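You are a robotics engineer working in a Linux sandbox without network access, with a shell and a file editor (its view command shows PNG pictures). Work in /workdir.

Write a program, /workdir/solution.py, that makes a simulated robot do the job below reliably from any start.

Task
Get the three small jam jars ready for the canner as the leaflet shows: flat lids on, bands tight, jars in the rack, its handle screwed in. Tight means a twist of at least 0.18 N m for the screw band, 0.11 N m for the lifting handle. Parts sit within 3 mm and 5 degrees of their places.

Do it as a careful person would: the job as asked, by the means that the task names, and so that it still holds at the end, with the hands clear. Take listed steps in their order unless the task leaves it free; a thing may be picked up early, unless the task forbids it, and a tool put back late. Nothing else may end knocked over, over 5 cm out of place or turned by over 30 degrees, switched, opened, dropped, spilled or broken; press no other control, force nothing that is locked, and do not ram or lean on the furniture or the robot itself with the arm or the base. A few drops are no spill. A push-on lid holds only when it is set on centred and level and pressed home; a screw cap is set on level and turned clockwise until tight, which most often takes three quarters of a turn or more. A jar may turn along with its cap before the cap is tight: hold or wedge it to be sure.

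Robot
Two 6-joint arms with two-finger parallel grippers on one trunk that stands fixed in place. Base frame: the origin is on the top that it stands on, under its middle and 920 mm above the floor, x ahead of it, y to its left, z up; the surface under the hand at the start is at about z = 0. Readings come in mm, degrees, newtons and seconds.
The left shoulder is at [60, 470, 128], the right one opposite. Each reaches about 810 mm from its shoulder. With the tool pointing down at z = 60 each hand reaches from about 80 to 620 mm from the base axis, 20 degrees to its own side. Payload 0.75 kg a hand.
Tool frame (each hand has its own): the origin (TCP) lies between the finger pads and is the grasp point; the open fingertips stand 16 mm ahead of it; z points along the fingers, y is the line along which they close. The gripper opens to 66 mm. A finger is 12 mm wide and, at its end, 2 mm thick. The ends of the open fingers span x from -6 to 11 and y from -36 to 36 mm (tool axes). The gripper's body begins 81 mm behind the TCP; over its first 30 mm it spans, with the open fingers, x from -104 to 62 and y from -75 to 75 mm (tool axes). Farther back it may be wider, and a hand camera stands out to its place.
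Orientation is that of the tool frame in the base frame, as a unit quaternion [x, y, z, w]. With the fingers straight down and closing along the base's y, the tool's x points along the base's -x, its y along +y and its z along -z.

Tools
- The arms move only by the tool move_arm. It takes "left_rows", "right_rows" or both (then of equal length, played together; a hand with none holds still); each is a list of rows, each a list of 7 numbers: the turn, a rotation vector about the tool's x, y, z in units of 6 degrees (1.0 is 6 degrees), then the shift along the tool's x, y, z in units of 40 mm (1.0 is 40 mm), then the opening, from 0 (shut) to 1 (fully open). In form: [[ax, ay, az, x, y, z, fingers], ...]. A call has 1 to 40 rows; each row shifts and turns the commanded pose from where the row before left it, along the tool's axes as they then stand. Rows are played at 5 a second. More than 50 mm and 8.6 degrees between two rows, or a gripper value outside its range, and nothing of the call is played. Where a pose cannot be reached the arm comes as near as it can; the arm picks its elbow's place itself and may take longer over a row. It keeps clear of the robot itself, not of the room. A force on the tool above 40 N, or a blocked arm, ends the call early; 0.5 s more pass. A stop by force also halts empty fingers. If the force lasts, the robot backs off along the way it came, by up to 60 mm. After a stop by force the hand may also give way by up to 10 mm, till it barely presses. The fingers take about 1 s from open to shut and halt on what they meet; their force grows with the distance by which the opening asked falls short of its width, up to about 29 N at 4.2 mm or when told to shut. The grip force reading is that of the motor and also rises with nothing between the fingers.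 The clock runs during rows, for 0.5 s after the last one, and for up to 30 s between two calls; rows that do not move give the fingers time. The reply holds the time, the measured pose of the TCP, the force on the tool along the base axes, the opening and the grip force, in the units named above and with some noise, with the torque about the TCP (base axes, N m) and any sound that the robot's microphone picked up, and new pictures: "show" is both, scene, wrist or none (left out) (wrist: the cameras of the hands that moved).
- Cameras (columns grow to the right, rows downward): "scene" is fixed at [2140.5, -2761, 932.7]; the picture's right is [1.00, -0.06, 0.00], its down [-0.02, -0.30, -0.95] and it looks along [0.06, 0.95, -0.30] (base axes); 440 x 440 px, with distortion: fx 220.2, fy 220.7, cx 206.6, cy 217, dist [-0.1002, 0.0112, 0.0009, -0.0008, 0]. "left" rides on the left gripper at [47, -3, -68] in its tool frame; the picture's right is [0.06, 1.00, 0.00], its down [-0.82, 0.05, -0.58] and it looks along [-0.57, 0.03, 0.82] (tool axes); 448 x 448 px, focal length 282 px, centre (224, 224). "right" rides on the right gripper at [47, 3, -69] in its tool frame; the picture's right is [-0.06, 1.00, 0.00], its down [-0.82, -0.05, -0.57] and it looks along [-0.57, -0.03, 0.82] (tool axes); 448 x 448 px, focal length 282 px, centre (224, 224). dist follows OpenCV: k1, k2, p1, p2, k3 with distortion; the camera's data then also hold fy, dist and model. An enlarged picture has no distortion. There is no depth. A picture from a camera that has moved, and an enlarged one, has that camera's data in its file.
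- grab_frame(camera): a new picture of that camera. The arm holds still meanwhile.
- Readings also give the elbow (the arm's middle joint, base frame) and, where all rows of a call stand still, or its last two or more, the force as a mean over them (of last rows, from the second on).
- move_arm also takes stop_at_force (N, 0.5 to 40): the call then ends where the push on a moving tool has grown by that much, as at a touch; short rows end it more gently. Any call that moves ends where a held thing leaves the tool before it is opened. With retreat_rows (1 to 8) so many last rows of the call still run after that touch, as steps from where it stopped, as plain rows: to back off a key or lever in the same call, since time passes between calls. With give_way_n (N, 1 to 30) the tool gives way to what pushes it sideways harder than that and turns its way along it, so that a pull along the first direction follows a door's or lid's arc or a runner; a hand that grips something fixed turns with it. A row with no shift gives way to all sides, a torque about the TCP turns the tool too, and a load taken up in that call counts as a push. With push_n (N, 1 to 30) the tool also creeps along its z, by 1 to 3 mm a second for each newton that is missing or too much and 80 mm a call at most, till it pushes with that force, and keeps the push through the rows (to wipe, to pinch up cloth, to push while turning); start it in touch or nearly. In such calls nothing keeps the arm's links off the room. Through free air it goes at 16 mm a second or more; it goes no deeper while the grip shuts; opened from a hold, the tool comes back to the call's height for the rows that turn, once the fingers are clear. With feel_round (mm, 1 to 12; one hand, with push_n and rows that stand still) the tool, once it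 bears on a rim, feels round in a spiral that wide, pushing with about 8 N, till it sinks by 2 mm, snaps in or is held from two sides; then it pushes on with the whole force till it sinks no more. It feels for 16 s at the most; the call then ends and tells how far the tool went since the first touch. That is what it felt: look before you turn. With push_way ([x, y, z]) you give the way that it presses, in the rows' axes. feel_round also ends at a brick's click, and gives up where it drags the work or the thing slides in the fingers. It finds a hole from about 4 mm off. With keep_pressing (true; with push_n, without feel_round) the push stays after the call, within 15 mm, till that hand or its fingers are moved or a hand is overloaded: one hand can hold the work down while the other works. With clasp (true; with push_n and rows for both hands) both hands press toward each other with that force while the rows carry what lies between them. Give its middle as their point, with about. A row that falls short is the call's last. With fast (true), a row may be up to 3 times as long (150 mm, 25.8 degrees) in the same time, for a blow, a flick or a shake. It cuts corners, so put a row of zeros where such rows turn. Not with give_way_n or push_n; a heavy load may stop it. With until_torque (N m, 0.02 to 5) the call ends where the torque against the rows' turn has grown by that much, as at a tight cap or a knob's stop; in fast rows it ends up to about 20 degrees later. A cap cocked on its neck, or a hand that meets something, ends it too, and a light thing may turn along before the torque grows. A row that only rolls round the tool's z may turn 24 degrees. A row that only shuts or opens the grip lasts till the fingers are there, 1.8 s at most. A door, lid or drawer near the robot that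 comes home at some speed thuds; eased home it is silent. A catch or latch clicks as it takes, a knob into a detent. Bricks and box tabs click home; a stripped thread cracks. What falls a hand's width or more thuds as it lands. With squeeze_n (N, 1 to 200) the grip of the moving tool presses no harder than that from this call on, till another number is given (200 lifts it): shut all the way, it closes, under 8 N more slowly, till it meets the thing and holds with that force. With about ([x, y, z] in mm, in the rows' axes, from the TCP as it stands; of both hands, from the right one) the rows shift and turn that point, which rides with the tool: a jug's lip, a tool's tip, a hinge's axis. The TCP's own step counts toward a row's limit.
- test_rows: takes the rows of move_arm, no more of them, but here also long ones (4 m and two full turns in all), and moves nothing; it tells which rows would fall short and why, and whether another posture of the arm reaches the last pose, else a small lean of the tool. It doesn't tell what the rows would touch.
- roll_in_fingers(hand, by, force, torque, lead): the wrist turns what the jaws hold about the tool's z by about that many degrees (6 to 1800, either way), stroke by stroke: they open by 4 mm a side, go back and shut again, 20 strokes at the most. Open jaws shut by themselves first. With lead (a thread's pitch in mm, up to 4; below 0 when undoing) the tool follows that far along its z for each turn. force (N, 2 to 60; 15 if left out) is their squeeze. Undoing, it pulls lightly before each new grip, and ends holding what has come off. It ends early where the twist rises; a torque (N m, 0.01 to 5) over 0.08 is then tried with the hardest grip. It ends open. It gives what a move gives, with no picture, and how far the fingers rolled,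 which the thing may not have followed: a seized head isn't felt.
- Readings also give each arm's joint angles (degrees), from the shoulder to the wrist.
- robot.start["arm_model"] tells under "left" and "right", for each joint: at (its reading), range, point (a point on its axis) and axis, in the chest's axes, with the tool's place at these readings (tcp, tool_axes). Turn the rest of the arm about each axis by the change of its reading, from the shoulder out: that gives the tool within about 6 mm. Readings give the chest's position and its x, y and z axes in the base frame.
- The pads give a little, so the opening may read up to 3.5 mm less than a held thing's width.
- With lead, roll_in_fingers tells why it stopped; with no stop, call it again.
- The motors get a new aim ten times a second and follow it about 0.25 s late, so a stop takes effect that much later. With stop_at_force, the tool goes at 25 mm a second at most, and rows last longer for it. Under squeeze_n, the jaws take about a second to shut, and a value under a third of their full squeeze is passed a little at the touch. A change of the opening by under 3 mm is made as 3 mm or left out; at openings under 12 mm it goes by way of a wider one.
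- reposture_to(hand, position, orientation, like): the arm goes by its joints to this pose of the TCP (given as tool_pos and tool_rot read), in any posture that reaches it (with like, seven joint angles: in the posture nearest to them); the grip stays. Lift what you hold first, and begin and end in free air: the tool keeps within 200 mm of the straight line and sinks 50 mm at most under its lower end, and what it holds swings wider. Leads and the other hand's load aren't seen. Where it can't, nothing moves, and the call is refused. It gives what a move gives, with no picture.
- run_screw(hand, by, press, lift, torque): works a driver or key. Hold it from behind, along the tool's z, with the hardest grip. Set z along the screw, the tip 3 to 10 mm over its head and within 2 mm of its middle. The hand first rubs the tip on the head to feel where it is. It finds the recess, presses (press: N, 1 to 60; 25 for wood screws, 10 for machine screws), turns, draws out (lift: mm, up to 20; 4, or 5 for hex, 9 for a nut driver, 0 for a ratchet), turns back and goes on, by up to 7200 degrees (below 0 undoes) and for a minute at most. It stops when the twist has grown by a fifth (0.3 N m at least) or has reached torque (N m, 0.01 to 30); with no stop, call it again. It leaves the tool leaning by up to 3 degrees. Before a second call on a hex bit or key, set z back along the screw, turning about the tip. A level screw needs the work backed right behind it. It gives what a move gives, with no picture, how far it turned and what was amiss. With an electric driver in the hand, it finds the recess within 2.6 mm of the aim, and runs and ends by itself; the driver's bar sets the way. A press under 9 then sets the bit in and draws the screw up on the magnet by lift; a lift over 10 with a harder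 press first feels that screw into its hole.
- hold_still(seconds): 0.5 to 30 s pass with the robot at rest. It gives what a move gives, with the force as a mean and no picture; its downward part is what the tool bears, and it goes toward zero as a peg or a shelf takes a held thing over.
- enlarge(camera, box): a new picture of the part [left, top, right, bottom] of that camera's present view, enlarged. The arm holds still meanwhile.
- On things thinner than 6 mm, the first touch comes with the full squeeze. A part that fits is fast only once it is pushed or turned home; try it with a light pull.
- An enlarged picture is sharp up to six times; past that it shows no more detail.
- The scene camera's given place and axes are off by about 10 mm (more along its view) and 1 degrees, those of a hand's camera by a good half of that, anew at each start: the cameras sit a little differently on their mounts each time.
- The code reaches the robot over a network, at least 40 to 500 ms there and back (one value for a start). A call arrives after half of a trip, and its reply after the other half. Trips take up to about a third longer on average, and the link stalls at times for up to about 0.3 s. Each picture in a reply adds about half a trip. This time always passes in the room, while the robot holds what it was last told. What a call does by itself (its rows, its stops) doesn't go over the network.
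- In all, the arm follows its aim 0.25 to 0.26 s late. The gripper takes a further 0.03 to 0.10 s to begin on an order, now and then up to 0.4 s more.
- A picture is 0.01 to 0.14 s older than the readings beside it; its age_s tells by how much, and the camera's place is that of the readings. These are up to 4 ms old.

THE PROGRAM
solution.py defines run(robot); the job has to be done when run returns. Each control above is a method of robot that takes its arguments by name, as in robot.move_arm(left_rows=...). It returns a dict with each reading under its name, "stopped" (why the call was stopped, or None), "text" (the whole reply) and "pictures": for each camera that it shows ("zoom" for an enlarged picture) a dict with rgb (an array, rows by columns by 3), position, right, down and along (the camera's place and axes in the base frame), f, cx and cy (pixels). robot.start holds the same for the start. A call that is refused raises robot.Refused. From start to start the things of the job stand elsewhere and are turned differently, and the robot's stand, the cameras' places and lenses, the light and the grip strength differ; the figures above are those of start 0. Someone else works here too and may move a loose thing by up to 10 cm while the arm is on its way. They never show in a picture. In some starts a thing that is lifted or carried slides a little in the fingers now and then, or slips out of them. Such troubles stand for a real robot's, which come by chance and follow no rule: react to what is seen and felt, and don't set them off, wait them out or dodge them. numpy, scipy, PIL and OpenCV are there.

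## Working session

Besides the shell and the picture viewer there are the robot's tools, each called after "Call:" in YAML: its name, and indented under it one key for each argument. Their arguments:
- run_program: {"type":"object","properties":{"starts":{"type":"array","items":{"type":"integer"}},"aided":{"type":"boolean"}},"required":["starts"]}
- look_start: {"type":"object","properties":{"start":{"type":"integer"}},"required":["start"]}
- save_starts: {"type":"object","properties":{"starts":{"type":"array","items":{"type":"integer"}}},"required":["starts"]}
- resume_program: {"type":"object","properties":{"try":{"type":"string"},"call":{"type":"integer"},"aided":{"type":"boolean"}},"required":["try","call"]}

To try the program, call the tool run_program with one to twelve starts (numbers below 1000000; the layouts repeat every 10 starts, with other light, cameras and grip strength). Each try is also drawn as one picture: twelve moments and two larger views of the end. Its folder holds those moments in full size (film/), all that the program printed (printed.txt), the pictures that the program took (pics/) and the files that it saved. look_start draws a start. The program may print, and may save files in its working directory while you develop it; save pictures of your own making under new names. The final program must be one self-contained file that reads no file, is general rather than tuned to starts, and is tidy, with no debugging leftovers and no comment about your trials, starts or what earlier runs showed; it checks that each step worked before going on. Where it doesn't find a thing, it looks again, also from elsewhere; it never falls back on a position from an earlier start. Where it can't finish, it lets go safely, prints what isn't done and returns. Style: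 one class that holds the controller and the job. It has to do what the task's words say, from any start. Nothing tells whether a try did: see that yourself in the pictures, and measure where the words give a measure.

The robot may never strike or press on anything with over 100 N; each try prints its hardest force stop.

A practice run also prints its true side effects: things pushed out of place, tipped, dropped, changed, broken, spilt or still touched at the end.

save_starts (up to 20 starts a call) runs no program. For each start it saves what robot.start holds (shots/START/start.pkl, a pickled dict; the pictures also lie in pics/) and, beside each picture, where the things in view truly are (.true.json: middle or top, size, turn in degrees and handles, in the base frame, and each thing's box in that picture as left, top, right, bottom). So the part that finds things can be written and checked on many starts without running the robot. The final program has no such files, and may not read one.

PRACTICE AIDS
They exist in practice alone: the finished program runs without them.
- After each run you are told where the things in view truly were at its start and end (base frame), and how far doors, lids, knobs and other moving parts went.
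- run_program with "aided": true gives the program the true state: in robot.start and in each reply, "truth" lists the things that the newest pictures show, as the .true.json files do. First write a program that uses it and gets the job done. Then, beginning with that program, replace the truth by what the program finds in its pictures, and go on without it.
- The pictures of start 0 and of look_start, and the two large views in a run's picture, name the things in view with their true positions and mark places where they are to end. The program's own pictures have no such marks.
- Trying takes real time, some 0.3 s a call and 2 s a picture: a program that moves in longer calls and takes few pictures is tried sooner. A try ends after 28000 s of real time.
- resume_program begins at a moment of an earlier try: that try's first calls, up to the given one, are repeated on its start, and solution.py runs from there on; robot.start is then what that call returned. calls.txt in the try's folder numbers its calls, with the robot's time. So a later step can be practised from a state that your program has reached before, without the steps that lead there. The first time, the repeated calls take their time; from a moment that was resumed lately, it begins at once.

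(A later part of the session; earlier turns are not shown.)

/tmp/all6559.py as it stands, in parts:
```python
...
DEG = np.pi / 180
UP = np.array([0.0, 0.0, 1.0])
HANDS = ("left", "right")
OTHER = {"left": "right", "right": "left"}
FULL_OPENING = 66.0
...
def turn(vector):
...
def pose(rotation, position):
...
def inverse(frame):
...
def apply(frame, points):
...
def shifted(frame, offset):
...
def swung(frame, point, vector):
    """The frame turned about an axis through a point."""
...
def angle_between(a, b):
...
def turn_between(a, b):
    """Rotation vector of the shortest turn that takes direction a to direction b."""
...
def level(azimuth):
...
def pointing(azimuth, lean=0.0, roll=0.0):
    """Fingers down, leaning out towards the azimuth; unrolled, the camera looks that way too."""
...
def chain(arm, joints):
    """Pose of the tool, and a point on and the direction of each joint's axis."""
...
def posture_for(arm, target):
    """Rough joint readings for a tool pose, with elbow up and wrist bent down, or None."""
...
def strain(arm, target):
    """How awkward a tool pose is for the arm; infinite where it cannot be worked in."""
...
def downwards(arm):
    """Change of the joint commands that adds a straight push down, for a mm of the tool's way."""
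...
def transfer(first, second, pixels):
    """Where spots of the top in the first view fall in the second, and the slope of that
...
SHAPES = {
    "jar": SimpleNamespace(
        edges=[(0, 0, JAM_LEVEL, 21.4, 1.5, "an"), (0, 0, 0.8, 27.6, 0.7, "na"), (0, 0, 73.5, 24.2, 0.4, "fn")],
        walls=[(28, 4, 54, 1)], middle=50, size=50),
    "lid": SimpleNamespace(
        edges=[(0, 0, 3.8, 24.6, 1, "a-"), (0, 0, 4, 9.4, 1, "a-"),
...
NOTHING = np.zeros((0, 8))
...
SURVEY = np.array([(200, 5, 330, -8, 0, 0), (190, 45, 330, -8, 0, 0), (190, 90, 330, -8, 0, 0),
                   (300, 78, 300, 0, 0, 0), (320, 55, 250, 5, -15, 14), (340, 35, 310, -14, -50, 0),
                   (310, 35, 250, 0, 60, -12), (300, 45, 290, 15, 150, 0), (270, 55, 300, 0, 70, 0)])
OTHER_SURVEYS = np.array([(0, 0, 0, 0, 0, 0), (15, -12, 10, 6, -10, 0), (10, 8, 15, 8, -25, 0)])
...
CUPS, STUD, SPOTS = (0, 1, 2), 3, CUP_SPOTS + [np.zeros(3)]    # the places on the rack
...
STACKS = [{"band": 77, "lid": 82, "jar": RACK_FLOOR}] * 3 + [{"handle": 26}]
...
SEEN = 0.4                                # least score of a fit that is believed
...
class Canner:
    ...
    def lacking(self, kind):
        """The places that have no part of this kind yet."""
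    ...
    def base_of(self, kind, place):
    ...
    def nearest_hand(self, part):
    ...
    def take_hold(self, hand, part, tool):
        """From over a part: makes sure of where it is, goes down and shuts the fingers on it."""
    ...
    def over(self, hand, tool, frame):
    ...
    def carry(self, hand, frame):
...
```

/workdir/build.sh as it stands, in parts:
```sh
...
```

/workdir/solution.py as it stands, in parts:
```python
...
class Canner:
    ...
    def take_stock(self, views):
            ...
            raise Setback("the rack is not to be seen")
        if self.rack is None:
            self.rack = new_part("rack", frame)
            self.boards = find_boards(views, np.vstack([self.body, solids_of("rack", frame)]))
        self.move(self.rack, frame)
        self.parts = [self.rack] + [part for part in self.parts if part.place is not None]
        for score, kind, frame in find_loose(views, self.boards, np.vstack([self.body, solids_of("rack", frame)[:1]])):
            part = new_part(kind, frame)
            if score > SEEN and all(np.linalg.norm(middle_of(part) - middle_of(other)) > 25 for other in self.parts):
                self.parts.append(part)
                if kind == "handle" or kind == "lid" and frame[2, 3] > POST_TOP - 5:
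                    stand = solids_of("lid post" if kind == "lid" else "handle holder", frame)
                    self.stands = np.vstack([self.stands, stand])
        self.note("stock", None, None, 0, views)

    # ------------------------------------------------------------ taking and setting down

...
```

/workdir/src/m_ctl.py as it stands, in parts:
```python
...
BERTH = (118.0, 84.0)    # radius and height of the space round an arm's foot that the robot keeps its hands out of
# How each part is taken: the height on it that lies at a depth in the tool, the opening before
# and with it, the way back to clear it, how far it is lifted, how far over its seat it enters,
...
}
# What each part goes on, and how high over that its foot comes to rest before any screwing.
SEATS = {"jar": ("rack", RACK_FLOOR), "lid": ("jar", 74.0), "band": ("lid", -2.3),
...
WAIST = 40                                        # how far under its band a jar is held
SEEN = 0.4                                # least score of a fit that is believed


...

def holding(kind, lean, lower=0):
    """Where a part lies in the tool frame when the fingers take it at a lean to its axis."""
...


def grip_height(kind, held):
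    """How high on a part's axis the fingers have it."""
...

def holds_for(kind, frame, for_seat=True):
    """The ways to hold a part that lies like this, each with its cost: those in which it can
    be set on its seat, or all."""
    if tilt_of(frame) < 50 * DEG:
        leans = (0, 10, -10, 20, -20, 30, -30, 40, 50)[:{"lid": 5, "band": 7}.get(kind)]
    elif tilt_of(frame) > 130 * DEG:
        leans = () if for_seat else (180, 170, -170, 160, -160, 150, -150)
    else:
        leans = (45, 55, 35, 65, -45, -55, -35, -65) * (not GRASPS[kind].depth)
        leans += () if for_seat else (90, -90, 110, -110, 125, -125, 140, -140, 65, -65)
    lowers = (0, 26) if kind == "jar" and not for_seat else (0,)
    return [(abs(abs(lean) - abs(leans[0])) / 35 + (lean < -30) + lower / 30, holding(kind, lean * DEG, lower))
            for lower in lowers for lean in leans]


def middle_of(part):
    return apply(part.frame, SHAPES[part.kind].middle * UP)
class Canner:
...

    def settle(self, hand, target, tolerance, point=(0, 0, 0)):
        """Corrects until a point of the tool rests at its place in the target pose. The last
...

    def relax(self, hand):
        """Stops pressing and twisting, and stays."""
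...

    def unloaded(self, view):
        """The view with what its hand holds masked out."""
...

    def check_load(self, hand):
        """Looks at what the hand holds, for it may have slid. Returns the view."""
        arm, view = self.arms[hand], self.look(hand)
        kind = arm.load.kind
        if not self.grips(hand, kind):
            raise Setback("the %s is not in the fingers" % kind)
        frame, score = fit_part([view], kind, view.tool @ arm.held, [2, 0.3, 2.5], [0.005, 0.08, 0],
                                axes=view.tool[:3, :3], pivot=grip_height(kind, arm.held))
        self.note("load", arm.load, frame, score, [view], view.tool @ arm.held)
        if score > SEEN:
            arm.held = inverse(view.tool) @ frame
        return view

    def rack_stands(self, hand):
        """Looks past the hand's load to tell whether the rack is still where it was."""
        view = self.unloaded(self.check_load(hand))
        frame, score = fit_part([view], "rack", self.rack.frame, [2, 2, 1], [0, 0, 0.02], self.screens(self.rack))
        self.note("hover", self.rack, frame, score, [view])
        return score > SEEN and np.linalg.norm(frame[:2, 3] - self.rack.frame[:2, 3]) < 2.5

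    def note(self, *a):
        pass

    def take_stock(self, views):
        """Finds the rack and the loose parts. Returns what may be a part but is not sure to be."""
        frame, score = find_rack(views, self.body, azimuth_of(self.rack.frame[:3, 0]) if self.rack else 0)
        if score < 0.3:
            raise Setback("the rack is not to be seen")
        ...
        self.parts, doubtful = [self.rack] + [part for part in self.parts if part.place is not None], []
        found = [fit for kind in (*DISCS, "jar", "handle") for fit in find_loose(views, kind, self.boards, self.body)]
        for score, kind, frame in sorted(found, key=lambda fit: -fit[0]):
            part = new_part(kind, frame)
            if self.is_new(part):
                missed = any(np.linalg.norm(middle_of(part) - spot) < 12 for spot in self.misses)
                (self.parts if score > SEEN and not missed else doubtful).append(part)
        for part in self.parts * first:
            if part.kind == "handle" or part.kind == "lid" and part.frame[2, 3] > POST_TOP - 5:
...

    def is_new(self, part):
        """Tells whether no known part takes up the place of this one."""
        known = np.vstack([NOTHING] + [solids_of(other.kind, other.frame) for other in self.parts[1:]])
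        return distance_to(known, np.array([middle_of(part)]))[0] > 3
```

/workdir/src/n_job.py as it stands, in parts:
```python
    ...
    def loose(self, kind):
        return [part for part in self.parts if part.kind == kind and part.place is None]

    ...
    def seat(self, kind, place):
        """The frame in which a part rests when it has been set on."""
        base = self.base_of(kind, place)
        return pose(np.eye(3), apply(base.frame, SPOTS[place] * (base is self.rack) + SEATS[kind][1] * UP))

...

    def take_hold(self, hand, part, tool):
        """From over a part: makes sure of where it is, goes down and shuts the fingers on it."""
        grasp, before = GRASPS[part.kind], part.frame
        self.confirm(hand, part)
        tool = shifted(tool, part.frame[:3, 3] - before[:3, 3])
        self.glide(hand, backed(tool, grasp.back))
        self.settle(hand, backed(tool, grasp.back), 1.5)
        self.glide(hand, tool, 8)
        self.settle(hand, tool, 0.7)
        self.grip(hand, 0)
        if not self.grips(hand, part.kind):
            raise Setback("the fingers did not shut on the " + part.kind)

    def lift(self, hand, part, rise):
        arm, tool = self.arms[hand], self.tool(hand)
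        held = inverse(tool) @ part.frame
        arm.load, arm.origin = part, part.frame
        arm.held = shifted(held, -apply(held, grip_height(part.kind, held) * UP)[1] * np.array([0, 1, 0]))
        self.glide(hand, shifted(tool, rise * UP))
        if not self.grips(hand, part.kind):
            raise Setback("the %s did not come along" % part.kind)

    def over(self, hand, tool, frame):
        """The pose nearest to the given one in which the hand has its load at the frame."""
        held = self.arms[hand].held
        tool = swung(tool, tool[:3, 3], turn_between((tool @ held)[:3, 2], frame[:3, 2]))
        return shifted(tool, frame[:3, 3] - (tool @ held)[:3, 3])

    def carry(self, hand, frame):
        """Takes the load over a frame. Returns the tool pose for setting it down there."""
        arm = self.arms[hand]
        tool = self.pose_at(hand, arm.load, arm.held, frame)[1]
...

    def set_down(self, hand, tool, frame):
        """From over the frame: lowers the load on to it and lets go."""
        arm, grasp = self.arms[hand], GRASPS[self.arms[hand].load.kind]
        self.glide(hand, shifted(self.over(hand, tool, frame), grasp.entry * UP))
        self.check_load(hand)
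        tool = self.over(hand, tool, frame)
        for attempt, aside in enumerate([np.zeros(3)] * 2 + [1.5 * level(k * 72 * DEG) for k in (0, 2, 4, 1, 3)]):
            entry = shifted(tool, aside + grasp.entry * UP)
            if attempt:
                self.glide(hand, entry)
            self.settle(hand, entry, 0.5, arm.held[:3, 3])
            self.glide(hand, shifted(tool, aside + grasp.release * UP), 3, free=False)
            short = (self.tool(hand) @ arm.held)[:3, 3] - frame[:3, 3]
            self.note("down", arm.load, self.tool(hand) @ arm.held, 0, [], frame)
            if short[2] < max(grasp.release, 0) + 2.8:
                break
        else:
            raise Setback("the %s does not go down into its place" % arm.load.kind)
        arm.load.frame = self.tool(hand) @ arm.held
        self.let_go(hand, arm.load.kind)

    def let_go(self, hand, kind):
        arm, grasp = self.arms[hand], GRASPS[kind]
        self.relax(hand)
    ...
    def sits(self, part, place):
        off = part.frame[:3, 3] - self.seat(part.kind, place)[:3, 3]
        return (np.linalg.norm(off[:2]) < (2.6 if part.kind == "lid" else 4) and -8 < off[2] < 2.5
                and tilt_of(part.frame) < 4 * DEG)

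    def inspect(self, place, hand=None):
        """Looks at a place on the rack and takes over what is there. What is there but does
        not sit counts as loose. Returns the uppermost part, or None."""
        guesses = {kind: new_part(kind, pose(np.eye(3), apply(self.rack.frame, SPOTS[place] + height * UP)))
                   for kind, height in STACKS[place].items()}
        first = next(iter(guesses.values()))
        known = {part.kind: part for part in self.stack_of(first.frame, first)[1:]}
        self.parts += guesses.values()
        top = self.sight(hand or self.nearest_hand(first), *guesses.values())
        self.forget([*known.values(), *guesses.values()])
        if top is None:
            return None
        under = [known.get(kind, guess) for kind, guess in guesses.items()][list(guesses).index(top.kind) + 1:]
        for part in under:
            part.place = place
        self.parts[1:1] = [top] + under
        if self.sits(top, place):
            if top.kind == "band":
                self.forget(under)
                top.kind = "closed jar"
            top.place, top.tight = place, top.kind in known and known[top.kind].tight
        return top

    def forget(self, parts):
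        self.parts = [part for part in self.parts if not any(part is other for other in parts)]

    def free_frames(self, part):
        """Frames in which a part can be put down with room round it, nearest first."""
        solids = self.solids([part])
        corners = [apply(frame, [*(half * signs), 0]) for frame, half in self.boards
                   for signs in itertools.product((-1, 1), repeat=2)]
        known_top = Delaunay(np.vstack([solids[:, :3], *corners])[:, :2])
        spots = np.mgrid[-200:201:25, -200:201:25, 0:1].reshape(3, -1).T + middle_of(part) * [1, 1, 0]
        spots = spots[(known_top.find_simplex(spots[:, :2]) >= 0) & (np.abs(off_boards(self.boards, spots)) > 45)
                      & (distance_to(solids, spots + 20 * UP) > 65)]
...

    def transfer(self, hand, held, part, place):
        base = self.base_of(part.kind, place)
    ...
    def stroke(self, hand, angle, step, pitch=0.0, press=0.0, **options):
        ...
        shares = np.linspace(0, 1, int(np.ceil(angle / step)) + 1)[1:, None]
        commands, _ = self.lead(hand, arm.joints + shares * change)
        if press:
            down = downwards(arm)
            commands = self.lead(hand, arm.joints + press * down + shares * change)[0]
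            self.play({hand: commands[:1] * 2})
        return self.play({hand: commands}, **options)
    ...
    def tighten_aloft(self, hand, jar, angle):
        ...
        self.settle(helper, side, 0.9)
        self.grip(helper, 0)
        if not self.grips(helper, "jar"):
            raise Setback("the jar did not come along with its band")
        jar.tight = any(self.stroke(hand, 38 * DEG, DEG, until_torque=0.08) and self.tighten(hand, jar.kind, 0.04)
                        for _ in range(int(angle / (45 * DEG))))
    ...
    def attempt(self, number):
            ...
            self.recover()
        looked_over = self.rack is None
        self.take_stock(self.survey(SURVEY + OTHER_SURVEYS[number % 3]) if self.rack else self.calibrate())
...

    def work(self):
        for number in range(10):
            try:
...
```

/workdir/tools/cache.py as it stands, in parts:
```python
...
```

```bash
cd /workdir && cat ex/dev.py ex/full.py ex/z1.py; echo ------; cat tools/fake.py; echo -----; cat tools/dry.sh; echo ----; cat tools/st.py; echo ----; cat tools/run.py; echo; cat tools/ed.py; cat tools/an.py
```

```text
# ======== dev harness
import pickle, time
np.set_printoptions(precision=2,suppress=True,linewidth=170)
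class Logged:
    def __init__(s,robot):
        s.r=robot; s.start=robot.start; s.Refused=robot.Refused; s.log=[]; s.owner=None; s.tag=None; s.truth=[]
        s.rec('start',{},robot.start)
    def rec(s,name,args,r):
        d={k:v for k,v in r.items() if k!='pictures'}
        d['pics']={k:{a:(b if a!='rgb' else cv2.imencode('.png',np.ascontiguousarray(b[...,::-1]))[1].tobytes()) for a,b in v.items()} for k,v in r.get('pictures',{}).items() if k!='scene'}
        d.update(call=name,args=args,n=len(s.log),tag=s.tag)
        if s.owner is not None and hasattr(s.owner,'arms'):
            d['before']={h:a.command.copy() for h,a in s.owner.arms.items() if hasattr(a,'command')}; d['errors']={h:a.errors.copy() for h,a in s.owner.arms.items()}
        if r.get('truth'): s.truth=r['truth']
        s.log.append(d)
    def __getattr__(s,name):
        def f(**a):
            r=getattr(s.r,name)(**a); s.rec(name,a,r)

            return r
        return f
    def save(s): pickle.dump(s.log,open('log.pkl','wb'))
    def things(s,name):
        out=[]
        for d in s.log:
            ts=[t for t in d.get('truth',[]) if t['name']==name]
            out=ts+[o for o in out if all(np.linalg.norm(np.subtract(o['centre'],t['centre']))>25 for t in ts)]
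        return out
def harness(robot,body,cls=None):
    R=Logged(robot); c=(cls or Canner)(R); R.owner=c
    try: body(c,R)
    finally: R.save()
def resume(robot,path,n,body):
    L=pickle.load(open('/workdir/runs/'+path+'/log.pkl','rb')); st=dict(L[0])
    st['pictures']={k:dict(p,rgb=cv2.imdecode(np.frombuffer(p['rgb'],np.uint8),1)[...,::-1]) for k,p in L[0]['pics'].items()}
    now=robot.start; R=Logged(robot); R.log=L[:n+1]; R.start=st; c=Canner(R); R.owner=c
    c.reply=now if 'left_tool_pos' in now else [d for d in R.log if 'left_tool_pos' in d][-1]
    for h,a in c.arms.items():
        a.errors=L[n+1]['errors'][h]; a.command=L[n+1]['before'][h]; c.read(h)
        rows=[d['args'][h+'_rows'] for d in R.log if h+'_rows' in d['args']]; a.opening=rows[-1][-1][-1]
    try: body(c,R)
    finally: R.save()
class Dropper(Logged):
    """opens the fingers in the middle of a carry: s.drop = rows with a load still to go"""
    drop=None
    def move_arm(s,**a):
        c=s.owner; hit=False
        for h in HANDS:
            rows=a.get(h+'_rows')
            if rows and s.drop is not None and c.arms[h].load is not None and c.arms[h].opening==0 and np.abs(np.array(rows)[:,:6]).sum()>0.05:
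                if s.drop<len(rows):
                    k=s.drop; w=min(1,(GRASPS[c.arms[h].load.kind].width+9)/66); rows=[list(r) for r in rows[:k+3]]
                    for r in rows[k:]: r[6]=w
                    rows+=[[0]*6+[w]]*2
                    a={h+'_rows':rows}; s.drop=None; hit=c.arms[h].load.kind; hand=h; break
                s.drop-=len(rows)
        r=s.r.move_arm(**a); s.rec('move_arm',a,r)
        if hit:
            b={hand+'_rows':[[0]*7]*2}; r=s.r.move_arm(**b); s.rec('move_arm',b,r); r=dict(r,stopped='injected: the held thing left the tool'); print('drop',hit,len(s.log)-1,r[hand+'_tool_pos'])
        return r


class Dev(Canner):
    notes=[]; nrec=0
    def view_of(s,h,p):
        v=Canner.view_of(s,h,p); v.n=len(s.robot.log)-1; return v
    def note(s,what,part,frame,score,views,extra=None):
        R=s.robot
        if what=='setback':
            import traceback; extra=traceback.format_exc(); s.nrec+=1
            print('  at call',len(R.log)-1,*[l.split()[-1] for l in extra.split('\n') if l.startswith('  File')][2:])
        s.notes.append(dict(what=what,n=len(R.log)-1,kind=part and part.kind,guess=part and part.frame,frame=frame,score=score,views=[(v.n,v.hand) for v in views],extra=extra,
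            screens=s.screens(part) if part else None,parts=[(p.kind,p.frame,p.place) for p in s.parts],boards=s.boards,stands=s.stands,tight=[p.tight for p in s.parts]))
        if s.nrec>MAXREC: raise SystemExit
MAXREC=3
def run(robot):
    R=Logged(robot); c=Dev(R); R.owner=c
    try: c.work()
    except SystemExit: pass
    finally: R.save(); pickle.dump(c.notes,open('notes.pkl','wb'))


class Dev(Canner):
    notes=[]
    def view_of(s,h,p):
        v=Canner.view_of(s,h,p); v.n=len(s.robot.log)-1; return v
    def note(s,what,part,frame,score,views,extra=None):
        s.notes.append(dict(what=what,n=len(s.robot.log)-1,kind=part and part.kind,guess=part and part.frame,frame=frame,score=score,views=[(v.n,v.hand) for v in views],extra=extra,
            screens=s.screens(part) if part else None,parts=[(p.kind,p.frame,p.place) for p in s.parts],boards=s.boards,stands=s.stands,tight=[p.tight for p in s.parts]))
KIND={'small jam jar':'jar','flat lid':'lid','screw band':'band','lifting handle':'handle'}
def guarded(c,f,*a):
    try: f(*a); return True
    except (Setback,c.robot.Refused) as e:
        if 'injected' not in str(e): print('setback',e,len(c.robot.log))
        for _ in range(2):
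            try: c.recover(); break
            except Setback as e: print('rec',e)
def dropone(c,R,rng,part,place,z):
    seat=pose(np.eye(3),apply(c.rack.frame,SPOTS[place]+z*UP))
    c.locate(c.nearest_hand(part),part)
    hand,held=c.plan_transfer(part,part.frame,seat) or (None,None)
    if hand is None: raise Setback('no plan')
    R.drop=int(rng.integers(3,{'lid':19,'band':25,'handle':30,'jar':30}[part.kind]))
    try:
        c.pick(hand,part,held); tool=c.carry(hand,seat); R.drop=0
        c.glide(hand,shifted(tool,GRASPS[part.kind].entry*UP))
    finally: R.drop=None; c.forget([part])
def record(c,R,kinds):
    n0=len(R.log); vs=c.survey(SURVEY); c.note('survey',None,None,0,vs)
    for h in HANDS: guarded(c,c.rest,h)
    ring=[]
    for h in HANDS:
        for k in range(3):
            p=new_part('lid',pose(np.eye(3),apply(c.rack.frame,-1.7*CUP_SPOTS[k]+10*UP)))
            try:
                for T in c.vantages(h,p): c.travel(h,T); ring.append(c.look(h))
            except Setback: pass
    c.note('ring',None,None,0,ring)
    T=[]
    for d in R.log[n0:]:
        for t in d.get('truth',[]):
            if KIND.get(t['name']) in kinds and all(t['name']!=u['name'] or np.linalg.norm(np.subtract(t['centre'],u['centre']))>3 for u in T): T.append(t)
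    for t in T:
        k=KIND[t['name']]; print(k,t['centre'],t['tilt'],round(np.linalg.norm(np.subtract(t['centre'],c.rack.frame[:3,3])[:2])))
        p=new_part(k,pose(np.eye(3),np.array(t['centre'])-SHAPES[k].middle*UP)); h=c.nearest_hand(p); vs=[]
        try:
            for V in c.vantages(h,p): c.travel(h,V); vs.append(c.look(h,middle_of(p),SHAPES[k].size+25))
        except Setback as e: print('  ',e)
        c.note('close',p,None,0,vs,t)
def body(c,R):
    rng=np.random.default_rng(int(abs(R.start['left_tool_pos'][0]*10+R.start['right_tool_pos'][1]*1000)))
    c.take_stock(c.calibrate())
    for _ in range(6):
        if c.lacking('jar') and not guarded(c,c.mount,'jar'): guarded(c,lambda:c.take_stock(c.survey(SURVEY)))
    for kind,z in (('lid',82),('band',80),('handle',28.5)):
        for i,part in enumerate(c.loose(kind)): guarded(c,dropone,c,R,rng,part,STUD if kind=='handle' else i%3,z)
    record(c,R,('lid','band','handle'))
def run(robot):
    R=Dropper(robot); c=Dev(R); R.owner=c
    try: body(c,R)
    finally: R.save(); pickle.dump(c.notes,open('notes.pkl','wb'))
------
# kinematic dry run of the whole job on a stored survey (no physics, no pictures)
from cache import *
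import time, traceback
class Dry(Canner):
    def play(s,commands,**o):
        for h,p in commands.items():
            a=s.arms[h]; fr=[chain(a,q)[0] for q in [a.command,*p]]
            st=np.array([difference(y,x) for x,y in zip(fr,fr[1:])])
            assert np.linalg.norm(st[:,:3],axis=1).max()<50 and np.linalg.norm(st[:,3:],axis=1).max()<8.6*DEG,'row too long'
            a.command=a.joints=p[-1]; s.rows+=len(p)
        s.calls+=1; return 'until_torque' in o
    def lead(s,h,path): return list(path),np.zeros(6)
    def look(s,*a): s.pics+=1
    def grips(s,*a): return True
    def confirm(s,*a): s.pics+=1
    def check_load(s,*a): s.pics+=1
    def tighten(s,*a,**k): return True
    def anchor(s,h): pass
    def rack_stands(s,h): return True
    def sight(s,h,*parts):
        part=parts[0]
        for t in s.vantages(h,part): s.travel(h,t); s.pics+=1
        if len(parts)>1:
            have=[p.kind for p in s.stack_of(part.frame,part) if not any(p is q for q in parts)]
            part=[p for p in parts if p.kind in have or 'closed jar' in have][0]
        if part.kind=='handle' and part.place is not None: part.frame=pose(np.eye(3),s.rack.frame[:3,3]+24*UP)
        return part
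    def pick(s,h,part,held):
        print('   pick',h,part.kind,part.frame[:3,3].round(),'lean %.0f'%(angle_between(held[:3,2],-UP)/DEG*-np.sign(held[0,2]-1e-9)),end=' '); Canner.pick(s,h,part,held); print('q',(s.arms[h].joints/DEG).round()) if part.kind in('jar','handle') else None
    def let_go(s,h,k):
        if V or tilt_of(s.tool(h))<110*DEG: print('      let go',h,s.tool(h)[:3,3].round(),'q',(s.arms[h].joints/DEG).round())
        Canner.let_go(s,h,k)
    def shunt(s,p,seat):
        t=time.time(); ok=Canner.shunt(s,p,seat); print('   shunted',ok,middle_of(p).round(),p.frame[:3,2].round(2),round(time.time()-t)); return ok
    def plan_screwing(s,p):
        r=Canner.plan_screwing(s,p); print('   screw',r[0],round(r[2]/DEG)); return r
    def drive(s,h,path,*a,**k):
        arm=s.arms[h]
        if V and arm.load is not None and len(path)>7: z=[(true_tool(arm,q)@arm.held)[2,3] for q in path]; print('route',arm.load.kind,len(path),'z%.0f'%max(z))
        Canner.drive(s,h,path,*a,**k)
    def note(s,what,p,f,sc,v,x=None):
        if what=='route' and sc<0: print('      route %.0f'%sc)
    def recover(s): raise SystemExit
V=0
for run in sys.argv[1:]:
    vs,T=survey('014_start'+run); o=Off('../runs/014_start'+run); c=o.c; c.__class__=Dry; c.rows=c.calls=c.pics=0
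    for v in vs: prepare(v)
    o.at(11)
    for a in c.arms.values(): a.command=a.joints
    print('==',run); t0=time.time(); c.take_stock(vs); print([(b[0][:2,3].round(),(2*b[1]).round()) for b in c.boards])
    for p in c.parts:
        if p.kind=='jar' and tilt_of(p.frame)<50*DEG:
            t=min([t for t in T if t['name']=='small jam jar'],key=lambda t:np.linalg.norm(t['centre'][:2]-p.frame[:2,3]))
            if t['tilt']==0: m=apply(p.frame,68*UP); p.frame=pose(np.eye(3),[*m[:2],t['centre'][2]-38])
        if p.kind=='jar' and run=='49' and tilt_of(p.frame)>1: p.frame=lying('jar',np.array([51,191,28.]),165*DEG)
        if p.kind=='band' and run=='45' and p.frame[0,3]<150: p.frame=pose(turn(15*DEG*level(135*DEG)*-1),[*p.frame[:2,3],7.5]); print(tilt(p.frame))
        if p.kind in('band','lid') and tilt_of(p.frame)<6*DEG: p.frame=pose(np.eye(3),[*p.frame[:2,3],min((0,10,24),key=lambda z:abs(z-p.frame[2,3]))])
    try:
        while st:=c.undone(): st[0][1](st[0][2])
    except Exception as e: print(''.join(traceback.format_exc().splitlines(True)[-7:]))
    print('rows',c.rows,'calls',c.calls,'pics',c.pics,'cpu %.0f'%(time.time()-t0))
-----
#!/bin/bash
cd /workdir/tools; for k in "$@"; do echo $k; done | OMP_NUM_THREADS=1 OPENBLAS_NUM_THREADS=1 xargs -P2 -I{} sh -c 'python3 fake.py {} > /tmp/f{}.txt 2>&1'
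for k in "$@"; do grep -E "==|Setback|Error|rows|route|shunt" /tmp/f$k.txt | sed 's/ q \[.*//' | tr -s ' ' | tr '\n' ';'; echo; done
----
from run import *
import time
from multiprocessing import Pool
from cache import survey
def job(a):
    out=[]
    if a.startswith('014'):
        vs,T=survey(a); r=Off('../runs/'+a); [prepare(v) for v in vs]; r.at(11); c=r.c; G=np.eye(4); tol=14
    else:
        r=Run(a); n=[n for n in r.N if n['what'] in('survey','stock')][-1]; vs=r.vs(n); c=r.c; G=r.G; tol=7; T=[]
        for d in r.L[n['views'][0][0]:n['views'][-1][0]+1]:
            for t in d.get('truth',[]):
                if t['name'] in KIND: T=[u for u in T if u['name']!=t['name'] or np.linalg.norm(np.subtract(t['centre'],u['centre']))>(12 if t['name']!='lifting handle' else 999)]+[t]
        c.parts=[new_part(k,F) for k,F,p in n['parts'] if k=='rack' or p is not None]; c.rack=c.parts[0]; c.boards=n['boards']; c.stands=n['stands']
        for p in c.parts[1:]: p.place=0
    t0=time.time(); c.note=lambda *x: setattr(c,'found',x[-1]); D=c.take_stock(vs); used=set(); sc=lambda p:([s for s,k,f in c.found if f is p.frame]+[9])[0]
    cen=lambda p: apply(G@p.frame,HC[p.kind]*UP); o='%s %.0fs:'%(a[-2:],time.time()-t0); good=[]
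    for t in T:
        k=KIND.get(t['name'])
        if k in(None,'rack'): continue
        m=[p for p in c.parts if p.kind.replace('closed jar','band')==k and np.linalg.norm(cen(p)-t['centre'])<tol+8*(k in('jar','handle'))]
        if m:
            used.add(id(m[0])); good.append(sc(m[0]))
            if abs(tilt_of(m[0].frame)/DEG-t['tilt'])>15: o+=' [%s t%d as t%d]'%(k,t['tilt'],tilt_of(m[0].frame)/DEG)
        else:
            DD=[p for p in D if p.kind==k and c.is_new(p)]; m=[(i,round(float(sc(p)),2)) for i,p in enumerate(DD) if np.linalg.norm(cen(p)-t['centre'])<(15 if k in DISCS else 60)]
            o+=' MISS %s %s t%d doubtful%s'%(k,np.round(t['centre']),t['tilt'],m[:1])
    for p in c.parts[1:]:
        if id(p) not in used and p.place is None: o+=' EXTRA %s %s t%d %.2f'%(p.kind,cen(p).round(),tilt_of(p.frame)/DEG,sc(p))
    return o+' min %.2f'%min(good)
if __name__=='__main__':
    for o in Pool(2).imap(job,sys.argv[1:],1): print(o,flush=True)
----
from off import *
KIND={'small jam jar':'jar','flat lid':'lid','screw band':'band','lifting handle':'handle','canning rack':'rack'}
HC={'closed jar':7.5,'jar':38,'lid':2.2,'band':7.5,'handle':64.5,'rack':16.6}
class Run(Off):
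    def __init__(s,name):
        s.path=glob.glob('/workdir/runs/'+name+'*')[0] if not os.path.exists('/workdir/runs/'+name) else '/workdir/runs/'+name
        Off.__init__(s,s.path); s.N=pickle.load(open(s.path+'/notes.pkl','rb')); s.G=np.eye(4)
        st=[n for n in s.N if n['what']=='stock']
        A=[];B=[]
        if st and any('truth' in d for d in s.L):
            T=alltruth(s.L[:st[0]['n']+1])
            for k,F,_ in st[0]['parts']:
                if k in('lid','rack','handle','band') and tilt_of(F)<5*DEG:
                    p=apply(F,HC[k]*UP); t=min(T,key=lambda t:np.linalg.norm(t['centre']-p)+1e3*(KIND.get(t['name'])!=k))
                    if np.linalg.norm(t['centre']-p)<20: A.append(p[:2]); B.append(t['centre'][:2])
            A,B=np.array(A),np.array(B); a,b=A-A.mean(0),B-B.mean(0); th=np.arctan2((a[:,0]*b[:,1]-a[:,1]*b[:,0]).sum(),(a*b).sum()); R=turn(th*UP)
            s.G=pose(R,np.r_[B.mean(0),0]-R@np.r_[A.mean(0),0])
    def truth(s,n,kind,F):
        p=apply(s.G@F,HC[kind]*UP)
        for d in s.L[n:max(n-4,0):-1]:
            c=[t for t in d.get('truth',[]) if KIND.get(t['name'])==kind.replace('closed jar','band')]
            if c:
                t=min(c,key=lambda t:np.linalg.norm(t['centre']-p)); return t,p-t['centre']
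        return None,None
    def vs(s,note): return [s.view(n,h) for n,h in note['views']]
    def line(s,i):
        n=s.N[i]; k=n['kind']; F=n['frame']; t=''
        if F is not None and k and n['what'] not in('stroke',):
            tr,d=s.truth(n['n'],k,F); t='%s t%.1f'%(F[:3,3].round(1),tilt_of(F)/DEG)
            if tr is not None and n['what']!='down': t+=' err%s/t%s'%(d.round(1),tr['tilt'])
            ref=n['extra'] if n['what'] in('load','down') else n['guess']
            t+=' d%s'%(F[:3,3]-ref[:3,3]).round(1)
        elif n['what']=='stroke':
            d=s.L[n['n']]; h=[h for h in HANDS if h+'_rows' in d['args']][0]; t='%s F%s M%s'%(F[:3,3].round(1),np.round(d[h+'_ft_force']),d[h+'_moment'][2])
        elif n['what']=='setback': t=n['extra'].strip().split('\n')[-1]
        return ' '.join(('%d[%d] %s %s %.2f %s'%(i,n['n'],n['what'],k or '',n['score'],t)).split())

def sub(path, a, b, count=1):
    s=open(path).read(); assert a in s, a; open(path,'w').write(s.replace(a,b,count))
def between(path, a, b, new):
    s=open(path).read(); i=s.index(a); j=s.index(b,i) if b else len(s); open(path,'w').write(s[:i]+new+s[j:])
A,B,C,D,E,F,M,N=['/workdir/src/'+f+'.py' for f in 'a_geo b_kin c_cal d_room e_fit f_find m_ctl n_job'.split()]
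from run import *
r=Run(sys.argv[1]); lo,hi=(int(sys.argv[2]),int(sys.argv[3])) if len(sys.argv)>3 else (0,9999); tw=[]
for i,n in enumerate(r.N):
    if not lo<=n['n']<=hi or n['what']=='hover' or n['what']=='route' and n['score']>=0: continue
    if n['what']=='twist': tw.append('%.2f'%n['score']); continue
    if tw: print('   twist',*tw); tw=[]
    print(r.line(i))
if tw: print('   twist',*tw)
```

```bash
cd /workdir && cp -r src old/src_ctx6a && cd tools && cat > /tmp/e1.py <<'EOF'
from ed import *
between(M,'# How each part is taken','# What each part goes on','''# How each part is taken: the height on it that lies at a depth in the tool, how much deeper the
# fingers then dip, the opening before and with it, the way back to clear it, how far it is lifted,
# how far over its seat it enters, and the most that the hand may lean there (degrees).
GRASPS = {kind: SimpleNamespace(**dict(zip("height depth dip open width back rise entry lean".split(), values)))
          for kind, values in {"jar": (48, 0, 0, 66, 54.5, 49, 42, 27, 65),
                               "lid": (5.6, 12, 3, 59, 47.6, 7, 25, 9, 20),
                               "band": (11, 8, 0, 66, 55.1, 17, 28, 12, 30),
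                               "closed jar": (11, 8, 0, 66, 55.1, 17, 90, 27, 30),
                               "handle": (116, 0, 0, 42, 29.8, 34, 75, 7, 65)}.items()}
LEANS = (0, 10, 20, 30, 37, 45, 55, 65, 90, 110, 125, 140, 150, 160, 170, 180)
''')
sub(M,'''SEEN = 0.4                                # least score of a fit that is believed
''','''SEEN, SURE = 0.4, 0.5                             # least score of a fit that is believed, and beyond doubt
''')
between(M,'def holding(','def grip_height','''def holding(kind, lean, lower=0, shallower=0):
    """Where a part lies in the tool frame when the fingers take it at a lean to its axis."""
    grasp = GRASPS[kind]
    height = grasp.height - lower
    if grasp.depth:    # held by its rim, where the fingertips' corners must not reach too far
        height = HEIGHT[kind] / 2 + np.cos(lean) * (height - HEIGHT[kind] / 2 + 4 * abs(np.sin(lean)))
    return inverse(pose(pointing(0, lean), height * UP) @ pose(np.eye(3), -(grasp.depth + shallower) * UP))


''')
between(M,'def holds_for(','def middle_of','''def holds_for(kind, frame, for_seat=True):
    """The ways to hold a part that lies like this, the best first, each with its cost: those in
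    which it can be set on its seat, or all."""
    tilt = tilt_of(frame) / DEG
    ways = [(0, 0)] + [(0, 9)] * (not GRASPS[kind].depth) + [(26, 0)] * (kind == "jar" and not for_seat)
    holds = [(abs(abs(lean) - tilt / (1 + for_seat)) / 35 + (lean < -30 and kind == "jar") + lower / 30 + shallower / 6,
              holding(kind, lean * DEG, lower, shallower))
             for lean in {*LEANS, *np.negative(LEANS[:-1])} for lower, shallower in ways
             if abs(abs(lean) - tilt) < 60 and (abs(lean) <= GRASPS[kind].lean or not for_seat)]
    return sorted(holds, key=lambda hold: hold[0])


''')
between(M,'    def settle(','    def relax(','''    def settle(self, hand, target, tolerance, slack=None, point=(0, 0, 0)):
        """Corrects until a point of the tool rests at its place in the target pose, with some slack
        in height. The last millimetre is made up by the wrist, whose joints stick least."""
        arm, slack = self.arms[hand], slack or 1.5 * tolerance
        for attempt in range(9):
            tool = self.tool(hand)
            miss = apply(target, point) - apply(tool, point)
            aside, askew = np.linalg.norm(miss[:2]), angle_between(tool[:3, 2], target[:3, 2])
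            if aside < tolerance and abs(miss[2]) < slack and askew < DEG or attempt == 8:
                break
            if aside < 1.8 and abs(miss[2]) < slack and askew < 0.7 * DEG and tilt_of(tool) > 120 * DEG:
                _, points, axes = chain(arm, arm.joints)
                slope = np.cross(axes[3:5], apply(tool, point) - points[3:5])[:, :2].T
                self.drive(hand, [arm.joints + np.r_[0, 0, 0, np.linalg.solve(slope, miss[:2]), 0]])
            else:
                self.glide(hand, target)
        if aside > 3.5 or abs(miss[2]) > 6:
            raise Setback("the hand is held off its place")

''')
between(M,'    def sight(','    def unloaded(','''    def sight(self, hand, *parts, anyhow=False):
        """Looks closely from two sides at a spot where one of these parts may be.
        Takes over where the best fitting one is and returns it, or None if none fits."""
        first, screens = parts[0], self.screens(parts[0])
        if self.arms[hand].load is None:
            self.arms[hand].opening = FULL_OPENING
        for _ in range(2):
            views = []
            for tool in self.vantages(hand, first):
                self.travel(hand, tool)
                views.append(self.unloaded(self.look(hand, middle_of(first), SHAPES[first.kind].size + 18)))
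            fits = [(*closer_fit(views, part.kind, part.frame, screens), part) for part in parts]
            if anyhow and best_of(fits)[1] < SURE:
                fits += [(*closer_fit(views, part.kind, part.frame, screens, anyhow), part) for part in parts]
            frame, score, part = best_of(fits)
            self.note("locate", part, frame, score, views)
            if score > SEEN:
                self.move(part, frame)
                return part
        return None

    def finds(self, hand, part):
        """Tells whether a part is near where it was, and takes over how it lies there."""
        loose = part.place is None and part is not self.rack
        twins = [new_part(kind, part.frame) for kind in DISCS if loose and part.kind in DISCS and kind != part.kind]
        if self.sight(hand, part, *twins, anyhow=loose) is part:
            return True
        self.misses.append(part)
        return False

    def locate(self, hand, part):
        if not self.finds(hand, part):
            raise Setback("the %s is not where it was" % part.kind)

''')
between(M,'    def check_load(','    def note(','''    def check_load(self, hand):
        """Looks at what the hand holds, for it may have slid down. Returns the view."""
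        arm, views = self.arms[hand], [self.look(hand)]
        kind, tool, fits = arm.load.kind, views[0].tool, []
        if not self.grips(hand, kind):
            raise Setback("the %s is not in the fingers" % kind)
        if kind == "handle":
            views.append(self.look(hand, (tool @ arm.held)[:3, 3], 35))
        for slide, turned in itertools.product((0, 5, 10), (False, True)):
            guess = tool @ shifted(arm.held, -slide * tool[2, :3] * [1, 0, 1])
            frame, score = fit_part(views, kind, guess, [2, 0.3, 2.5], [0.005, 0.08 if turned else 0.015, 0],
                                    axes=tool[:3, :3], pivot=grip_height(kind, arm.held))
            fits.append((frame, score - 0.03 * turned - 0.003 * slide))
        frame, score = best_of(fits)
        self.note("load", arm.load, frame, score, views, tool @ arm.held)
        if score > SEEN:
            arm.held = inverse(tool) @ frame
        return views[0]

    def rack_stands(self, hand):
        """Looks past the hand's load to tell whether the rack is still where it was."""
        view = self.unloaded(self.check_load(hand))
        frame, score = fit_part([view], "rack", self.rack.frame, [2, 2, 1], [0, 0, 0.02], self.screens(self.rack))
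        self.note("hover", self.rack, frame, score, [view])
        return score > SEEN and np.linalg.norm(frame[:2, 3] - self.rack.frame[:2, 3]) < 2.5

''')
between(M,'        found = [fit for kind in (*DISCS','        for part in self.parts * first:','''        found = [fit for kind in (*DISCS, "jar", "handle") for fit in find_loose(views, kind, self.boards, self.body)]
        for score, kind, frame in sorted(found, key=lambda fit: -fit[0]):
            part = new_part(kind, frame)
            if self.is_new(part):
                (self.parts if score > SURE and not self.missed(part) else doubtful).append(part)
''')
between(M,'    def is_new(',None,'''    def is_new(self, part):
        """Tells whether no other part takes up the place of this one. On a jar in the rack anything may lie."""
        middle = middle_of(part)
        known = [solids_of(other.kind, other.frame) for other in self.parts[1:]
                 if other is not part and (other.place is None or middle[2] < 76)]
        return distance_to(np.vstack([NOTHING] + known), np.array([middle]))[0] > 3

    def missed(self, part):
        """How often such a part was looked for in vain at this spot."""
        return sum(other.kind == part.kind and np.linalg.norm(middle_of(other) - middle_of(part)) < 12
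                   for other in self.misses)

    def search(self, doubtful):
        """Looks closely at what may be a part, for as long as parts of its kind are missing."""
        def missing(kind):
            return len(self.loose(kind)) < len(self.lacking(kind))

        for part in self.loose("band"):
            if missing("jar") and part.frame[2, 3] > 55 and tilt_of(part.frame) < 50 * DEG:
                part.kind = "closed jar"
        wanted = (part for part in sorted(doubtful, key=self.missed) if missing(part.kind) and self.is_new(part))
        for part in itertools.islice(wanted, 6):
            self.parts.append(part)
            if not (self.finds(self.nearest_hand(part), part) and self.is_new(part)):
                self.forget([part])

''')
sub(N,'if part.kind == kind and part.place is None]','if part.kind.endswith(kind) and part.place is None]')
between(N,'    def take_hold(','    def over(','''    def take_hold(self, hand, part, tool):
        """From over a part: makes sure of where it is, goes down and shuts the fingers on it."""
        grasp, before = GRASPS[part.kind], part.frame
        self.confirm(hand, part)
        tool = shifted(tool, part.frame[:3, 3] - before[:3, 3])
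        self.glide(hand, backed(tool, grasp.back))
        self.settle(hand, backed(tool, grasp.back), 1.5)
        self.glide(hand, tool, 8)
        self.settle(hand, tool, 0.7)
        if grasp.dip:
            self.glide(hand, backed(tool, -grasp.dip), 2, free=False)
        self.shut(hand, part.kind)

    def shut(self, hand, kind):
        self.grip(hand, 0)
        if not self.grips(hand, kind):
            raise Setback("the fingers did not shut on the " + kind)

    def take_load(self, hand, part, origin):
        """Notes that the fingers have a part, centred between them, and where to put it back."""
        arm, held = self.arms[hand], inverse(self.tool(hand)) @ part.frame
        arm.load, arm.origin = part, origin
        arm.held = shifted(held, -apply(held, grip_height(part.kind, held) * UP)[1] * np.array([0, 1, 0]))

    def lift(self, hand, part, rise):
        self.take_load(hand, part, part.frame)
        self.glide(hand, shifted(self.tool(hand), rise * UP))
        if not self.grips(hand, part.kind):
            raise Setback("the %s did not come along" % part.kind)

''')
between(N,'    def set_down(','    def let_go(','''    def set_down(self, hand, tool, frame):
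        """From over the frame: lowers the load on to it and lets go. A lid is let go just over
        it, where the fingertips would else come down on the jar's rim."""
        arm, kind = self.arms[hand], self.arms[hand].load.kind
        entry = GRASPS[kind].entry
        for attempt in range(5):
            self.glide(hand, shifted(self.over(hand, tool, frame), entry * UP))
            self.check_load(hand)
            tool = shifted(self.over(hand, tool, frame), (attempt > 1) * level(attempt * 120 * DEG))
            tips = apply(tool, [[-6, 0, 16], [6, 0, 16]])[:, 2].min() - frame[2, 3]
            release = max(-1.5, 2.5 - tips) if kind == "lid" else -1.5
            self.settle(hand, shifted(tool, entry * UP), 0.5, min(2.5, entry / 4), arm.held[:3, 3])
            self.glide(hand, shifted(tool, release * UP), 3, free=False)
            arm.load.frame = self.tool(hand) @ arm.held
            self.note("down", arm.load, arm.load.frame, 0, [], frame)
            if arm.load.frame[2, 3] - frame[2, 3] < max(release, 0) + 2.8:
                break
        else:
            if kind not in DISCS:
                raise Setback("the %s does not go down into its place" % kind)
        self.let_go(hand, kind)

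''')
between(N,'    def inspect(','    def forget(','''    def inspect(self, place, hand=None):
        """Looks at a place on the rack and takes over what is there. What is there but does
        not sit counts as loose. Returns the uppermost part, or None."""
        stack = [new_part(kind, pose(np.eye(3), apply(self.rack.frame, SPOTS[place] + height * UP)))
                 for kind, height in STACKS[place].items()]
        known = self.stack_of(stack[0].frame, stack[0])[1:]
        placed = {part.kind: part for part in known if part.place is not None}
        self.parts += stack
        top = self.sight(hand or self.nearest_hand(stack[0]), *stack, *(part for part in known if part.place is None))
        self.forget(known + stack)
        if top is None:
            return None
        under = [placed.get(part.kind, part) for part in stack[1:]
                 if top.kind in DISCS and part.kind != top.kind and top.frame[2, 3] > 60]
        for part in under:
            part.place = place
        self.parts[1:1] = [top] + under
        if top.kind in STACKS[place] and self.sits(top, place):
            if top.kind == "band":
                self.forget(under)
                top.kind = "closed jar"
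            top.place, top.tight = place, top.kind in placed and placed[top.kind].tight
        return top

    def look_over(self):
        self.locate(self.nearest_hand(self.rack), self.rack)
        for place in (STUD, *CUPS):
            self.inspect(place)

''')
sub(N,'''        base = self.base_of(kind, place)
        return pose(''','''        base = self.base_of(kind, place)
        return pose(''')
sub(N,'''        off = part.frame[:3, 3] - self.seat(part.kind, place)[:3, 3]
''','''        if self.base_of(part.kind, place) is None:
            return False
        off = part.frame[:3, 3] - self.seat(part.kind, place)[:3, 3]
''')
between(N,'        spots = np.mgrid[-200','        spots = spots[(known_top','''        spots = np.mgrid[(*(slice(low, high, 25) for low, high in WORK_AREA.T), slice(0, 1))].reshape(3, -1).T
''')
between(N,'    def shunt(','    def transfer(','''    def ways_to_take(self, part):
        """Each hand and hold with which a part can be picked up, the best first."""
        ways = [(cost + self.pose_at(hand, part, held, part.frame)[0], hand, held)
                for cost, held in holds_for(part.kind, part.frame, for_seat=False) for hand in HANDS]
        return [way[1:] for way in sorted(ways, key=lambda way: way[0]) if np.isfinite(way[0])]

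    def shunt(self, part, seat):
        """Puts a part that cannot be taken straight to its seat down somewhere handier."""
        ways = self.ways_to_take(part)[:12]
        for frame in itertools.islice(self.free_frames(part), 400):
            way = next((way for way in ways if self.pose_at(way[0], part, way[1], frame)[0] < 3), None)
            if way and self.plan_transfer(part, frame, seat):
                self.pick(way[0], part, way[1])
                self.set_down(way[0], self.carry(way[0], frame), frame)
                return True
        return False

    def plan_meeting(self, giver, kind, held, spot):
        """Two tool poses over a spot, in which the other hand can take a disc crosswise from the giver."""
        hands, local, room, options = (giver, OTHER[giver]), hand_points(GRASPS[kind].open), self.room(), []
        for rotation in Rotation.from_quat(self.draws.normal(size=(2500, 4))).as_matrix():
            frame = pose(rotation, spot + self.draws.uniform([-50, -50, 170], [50, 50, 260]))
            across = pose(turn(self.draws.choice([-90, 90]) * DEG * UP), np.zeros(3))
            tools, cost = (frame @ inverse(held), frame @ across @ inverse(holding(kind, 0))), 0
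            for (hand, tool), back in itertools.product(zip(hands, tools), (0, 45)):
                cost += strain(self.arms[hand], backed(tool, back)) if cost < np.inf else 0
            options.append((cost, tools))
        for cost, tools in sorted(options, key=lambda option: option[0]):
            if np.isinf(cost):
                return None
            room.other = arm_points(self.arms[giver], posture_for(self.arms[giver], tools[0]), local)
            if np.isfinite(self.crowding(hands[1], tools[1], local, room)
                           + self.crowding(giver, tools[0], local, self.room())):
                return tools
        return None

    def hand_over(self, part, seat):
        """Rights a lid or a band that lies on its top or edge, by passing it from hand to hand."""
        for giver, held in self.ways_to_take(part)[:6]:
            taker, upright = OTHER[giver], holding(part.kind, 0)
            frames = (frame for frame in self.free_frames(part)
                      if self.pose_at(taker, part, upright, frame)[0] < 2 and self.plan_transfer(part, frame, seat))
            for frame in itertools.islice(frames, 0, 12, 4):
                if tools := self.plan_meeting(giver, part.kind, held, frame[:3, 3]):
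                    self.pick(giver, part, held)
                    self.meet(giver, *tools, frame)
                    self.set_down(taker, self.carry(taker, frame), frame)
                    return True
        return False

    def meet(self, giver, offering, taking, frame):
        """Passes the giver's load to the other hand, which is to put it down at the frame."""
        arm, taker = self.arms[giver], OTHER[giver]
        part, grasp = arm.load, GRASPS[arm.load.kind]
        self.travel(giver, offering)
        self.check_load(giver)
        part.frame = self.tool(giver) @ arm.held
        taking = swung(taking, taking[:3, 3], turn_between(taking[:3, 2], -part.frame[:3, 2]))
        taking = shifted(taking, part.frame[:3, 3] - (taking @ holding(part.kind, 0))[:3, 3])
        self.arms[taker].opening = grasp.open
        self.travel(taker, backed(taking, grasp.back + 25), alone=False)
        self.take_hold(taker, part, taking)
        self.take_load(taker, part, frame)
        self.let_go(giver, part.kind)

    def mount(self, kind):
        """Takes a loose part of this kind to a free place, and looks how it sits there."""
        def urgency(part):
            distance = np.linalg.norm(part.frame[:2, 3] - self.rack.frame[:2, 3])
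            covered = any(0 < (middle_of(other) - middle_of(part))[2] and other.place is None
                          and np.linalg.norm(middle_of(other) - middle_of(part)) < 45 for other in self.parts[1:])
            return covered, distance > 110, tilt_of(part.frame) < 50 * DEG, distance

        loose = self.loose(kind)[:len(self.lacking(kind))]
        if not loose:
            raise Setback("no %s is to be seen" % kind)
        crowd = np.mean([part.frame[:3, 3] for part in loose], 0)
        places = sorted(self.lacking(kind), key=lambda place: -np.linalg.norm(self.seat(kind, place)[:3, 3] - crowd))
        for part in sorted(loose, key=urgency):
            self.locate(self.nearest_hand(part), part)
            seats = {place: self.seat(part.kind, place) for place in places}
            for place, seat in seats.items():
                if plan := self.plan_transfer(part, part.frame, seat):
                    return self.transfer(*plan, part, place)
            if (self.hand_over if kind in DISCS else self.shunt)(part, seats[places[0]]):
                return
        raise Setback("the %s cannot be taken to its place" % kind)

''')
sub(N,'''        self.grip(hand, 0)
        if not self.grips(hand, part.kind):
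            raise Setback("the fingers did not shut on the " + part.kind)

    def begin_screwing''','''        self.shut(hand, part.kind)

    def begin_screwing''')
sub(N,'''        self.grip(helper, 0)
        if not self.grips(helper, "jar"):
            raise Setback("the jar did not come along with its band")
''','''        self.shut(helper, "jar")
''')
sub(N,'''        if press:
            down = downwards(arm)
            commands = self.lead(hand, arm.joints + press * down + shares * change)[0]
''','''        if press:
''')
sub(N,'''        commands, _ = self.lead(hand, arm.joints + shares * change)
''','''        commands, _ = self.lead(hand, arm.joints + press * downwards(arm) + shares * change)
''')
between(N,'        looked_over = self.rack is None','    def work(','''        if self.rack is None:
            doubtful = self.take_stock(self.calibrate())
        else:
            doubtful = self.take_stock(self.survey(SURVEY + OTHER_SURVEYS[number % 3]))
            self.look_over()
        self.search(doubtful)
        for _ in range(40):
            if not self.undone():
                return
            _, action, argument = self.undone()[0]
            action(argument)
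            if not self.undone():
                self.look_over()

''')
sub(N,'for number in range(10):','for number in range(14):')
sub('/workdir/tools/st.py',"min(good)","min(good+[9])")
sub('/workdir/tools/fake.py',"def sight(s,h,*parts):","def sight(s,h,*parts,anyhow=False):")
sub('/workdir/tools/fake.py',"        if len(parts)>1:\n","        if len(parts)>1 and not anyhow:\n")
sub('/workdir/tools/fake.py',"have=[p.kind for p in s.stack_of(part.frame,part) if not any(p is q for q in parts)]","have=[p.kind for p in s.stack_of(part.frame,part) if not any(p is q for q in parts[:3 if part.kind=='band' else 1])]")
EOF
python3 /tmp/e1.py && cd .. && ./build.sh && cat tools/off.py | head -40 && cd tools && OMP_NUM_THREADS=1 OPENBLAS_NUM_THREADS=1 python3 st.py 014_start4{0..9} 023_start5{2,3,4,8}
```

```text
Traceback (most recent call last):
  File "/tmp/e1.py", line 1, in <module>
    from ed import *
ModuleNotFoundError: No module named 'ed'
```

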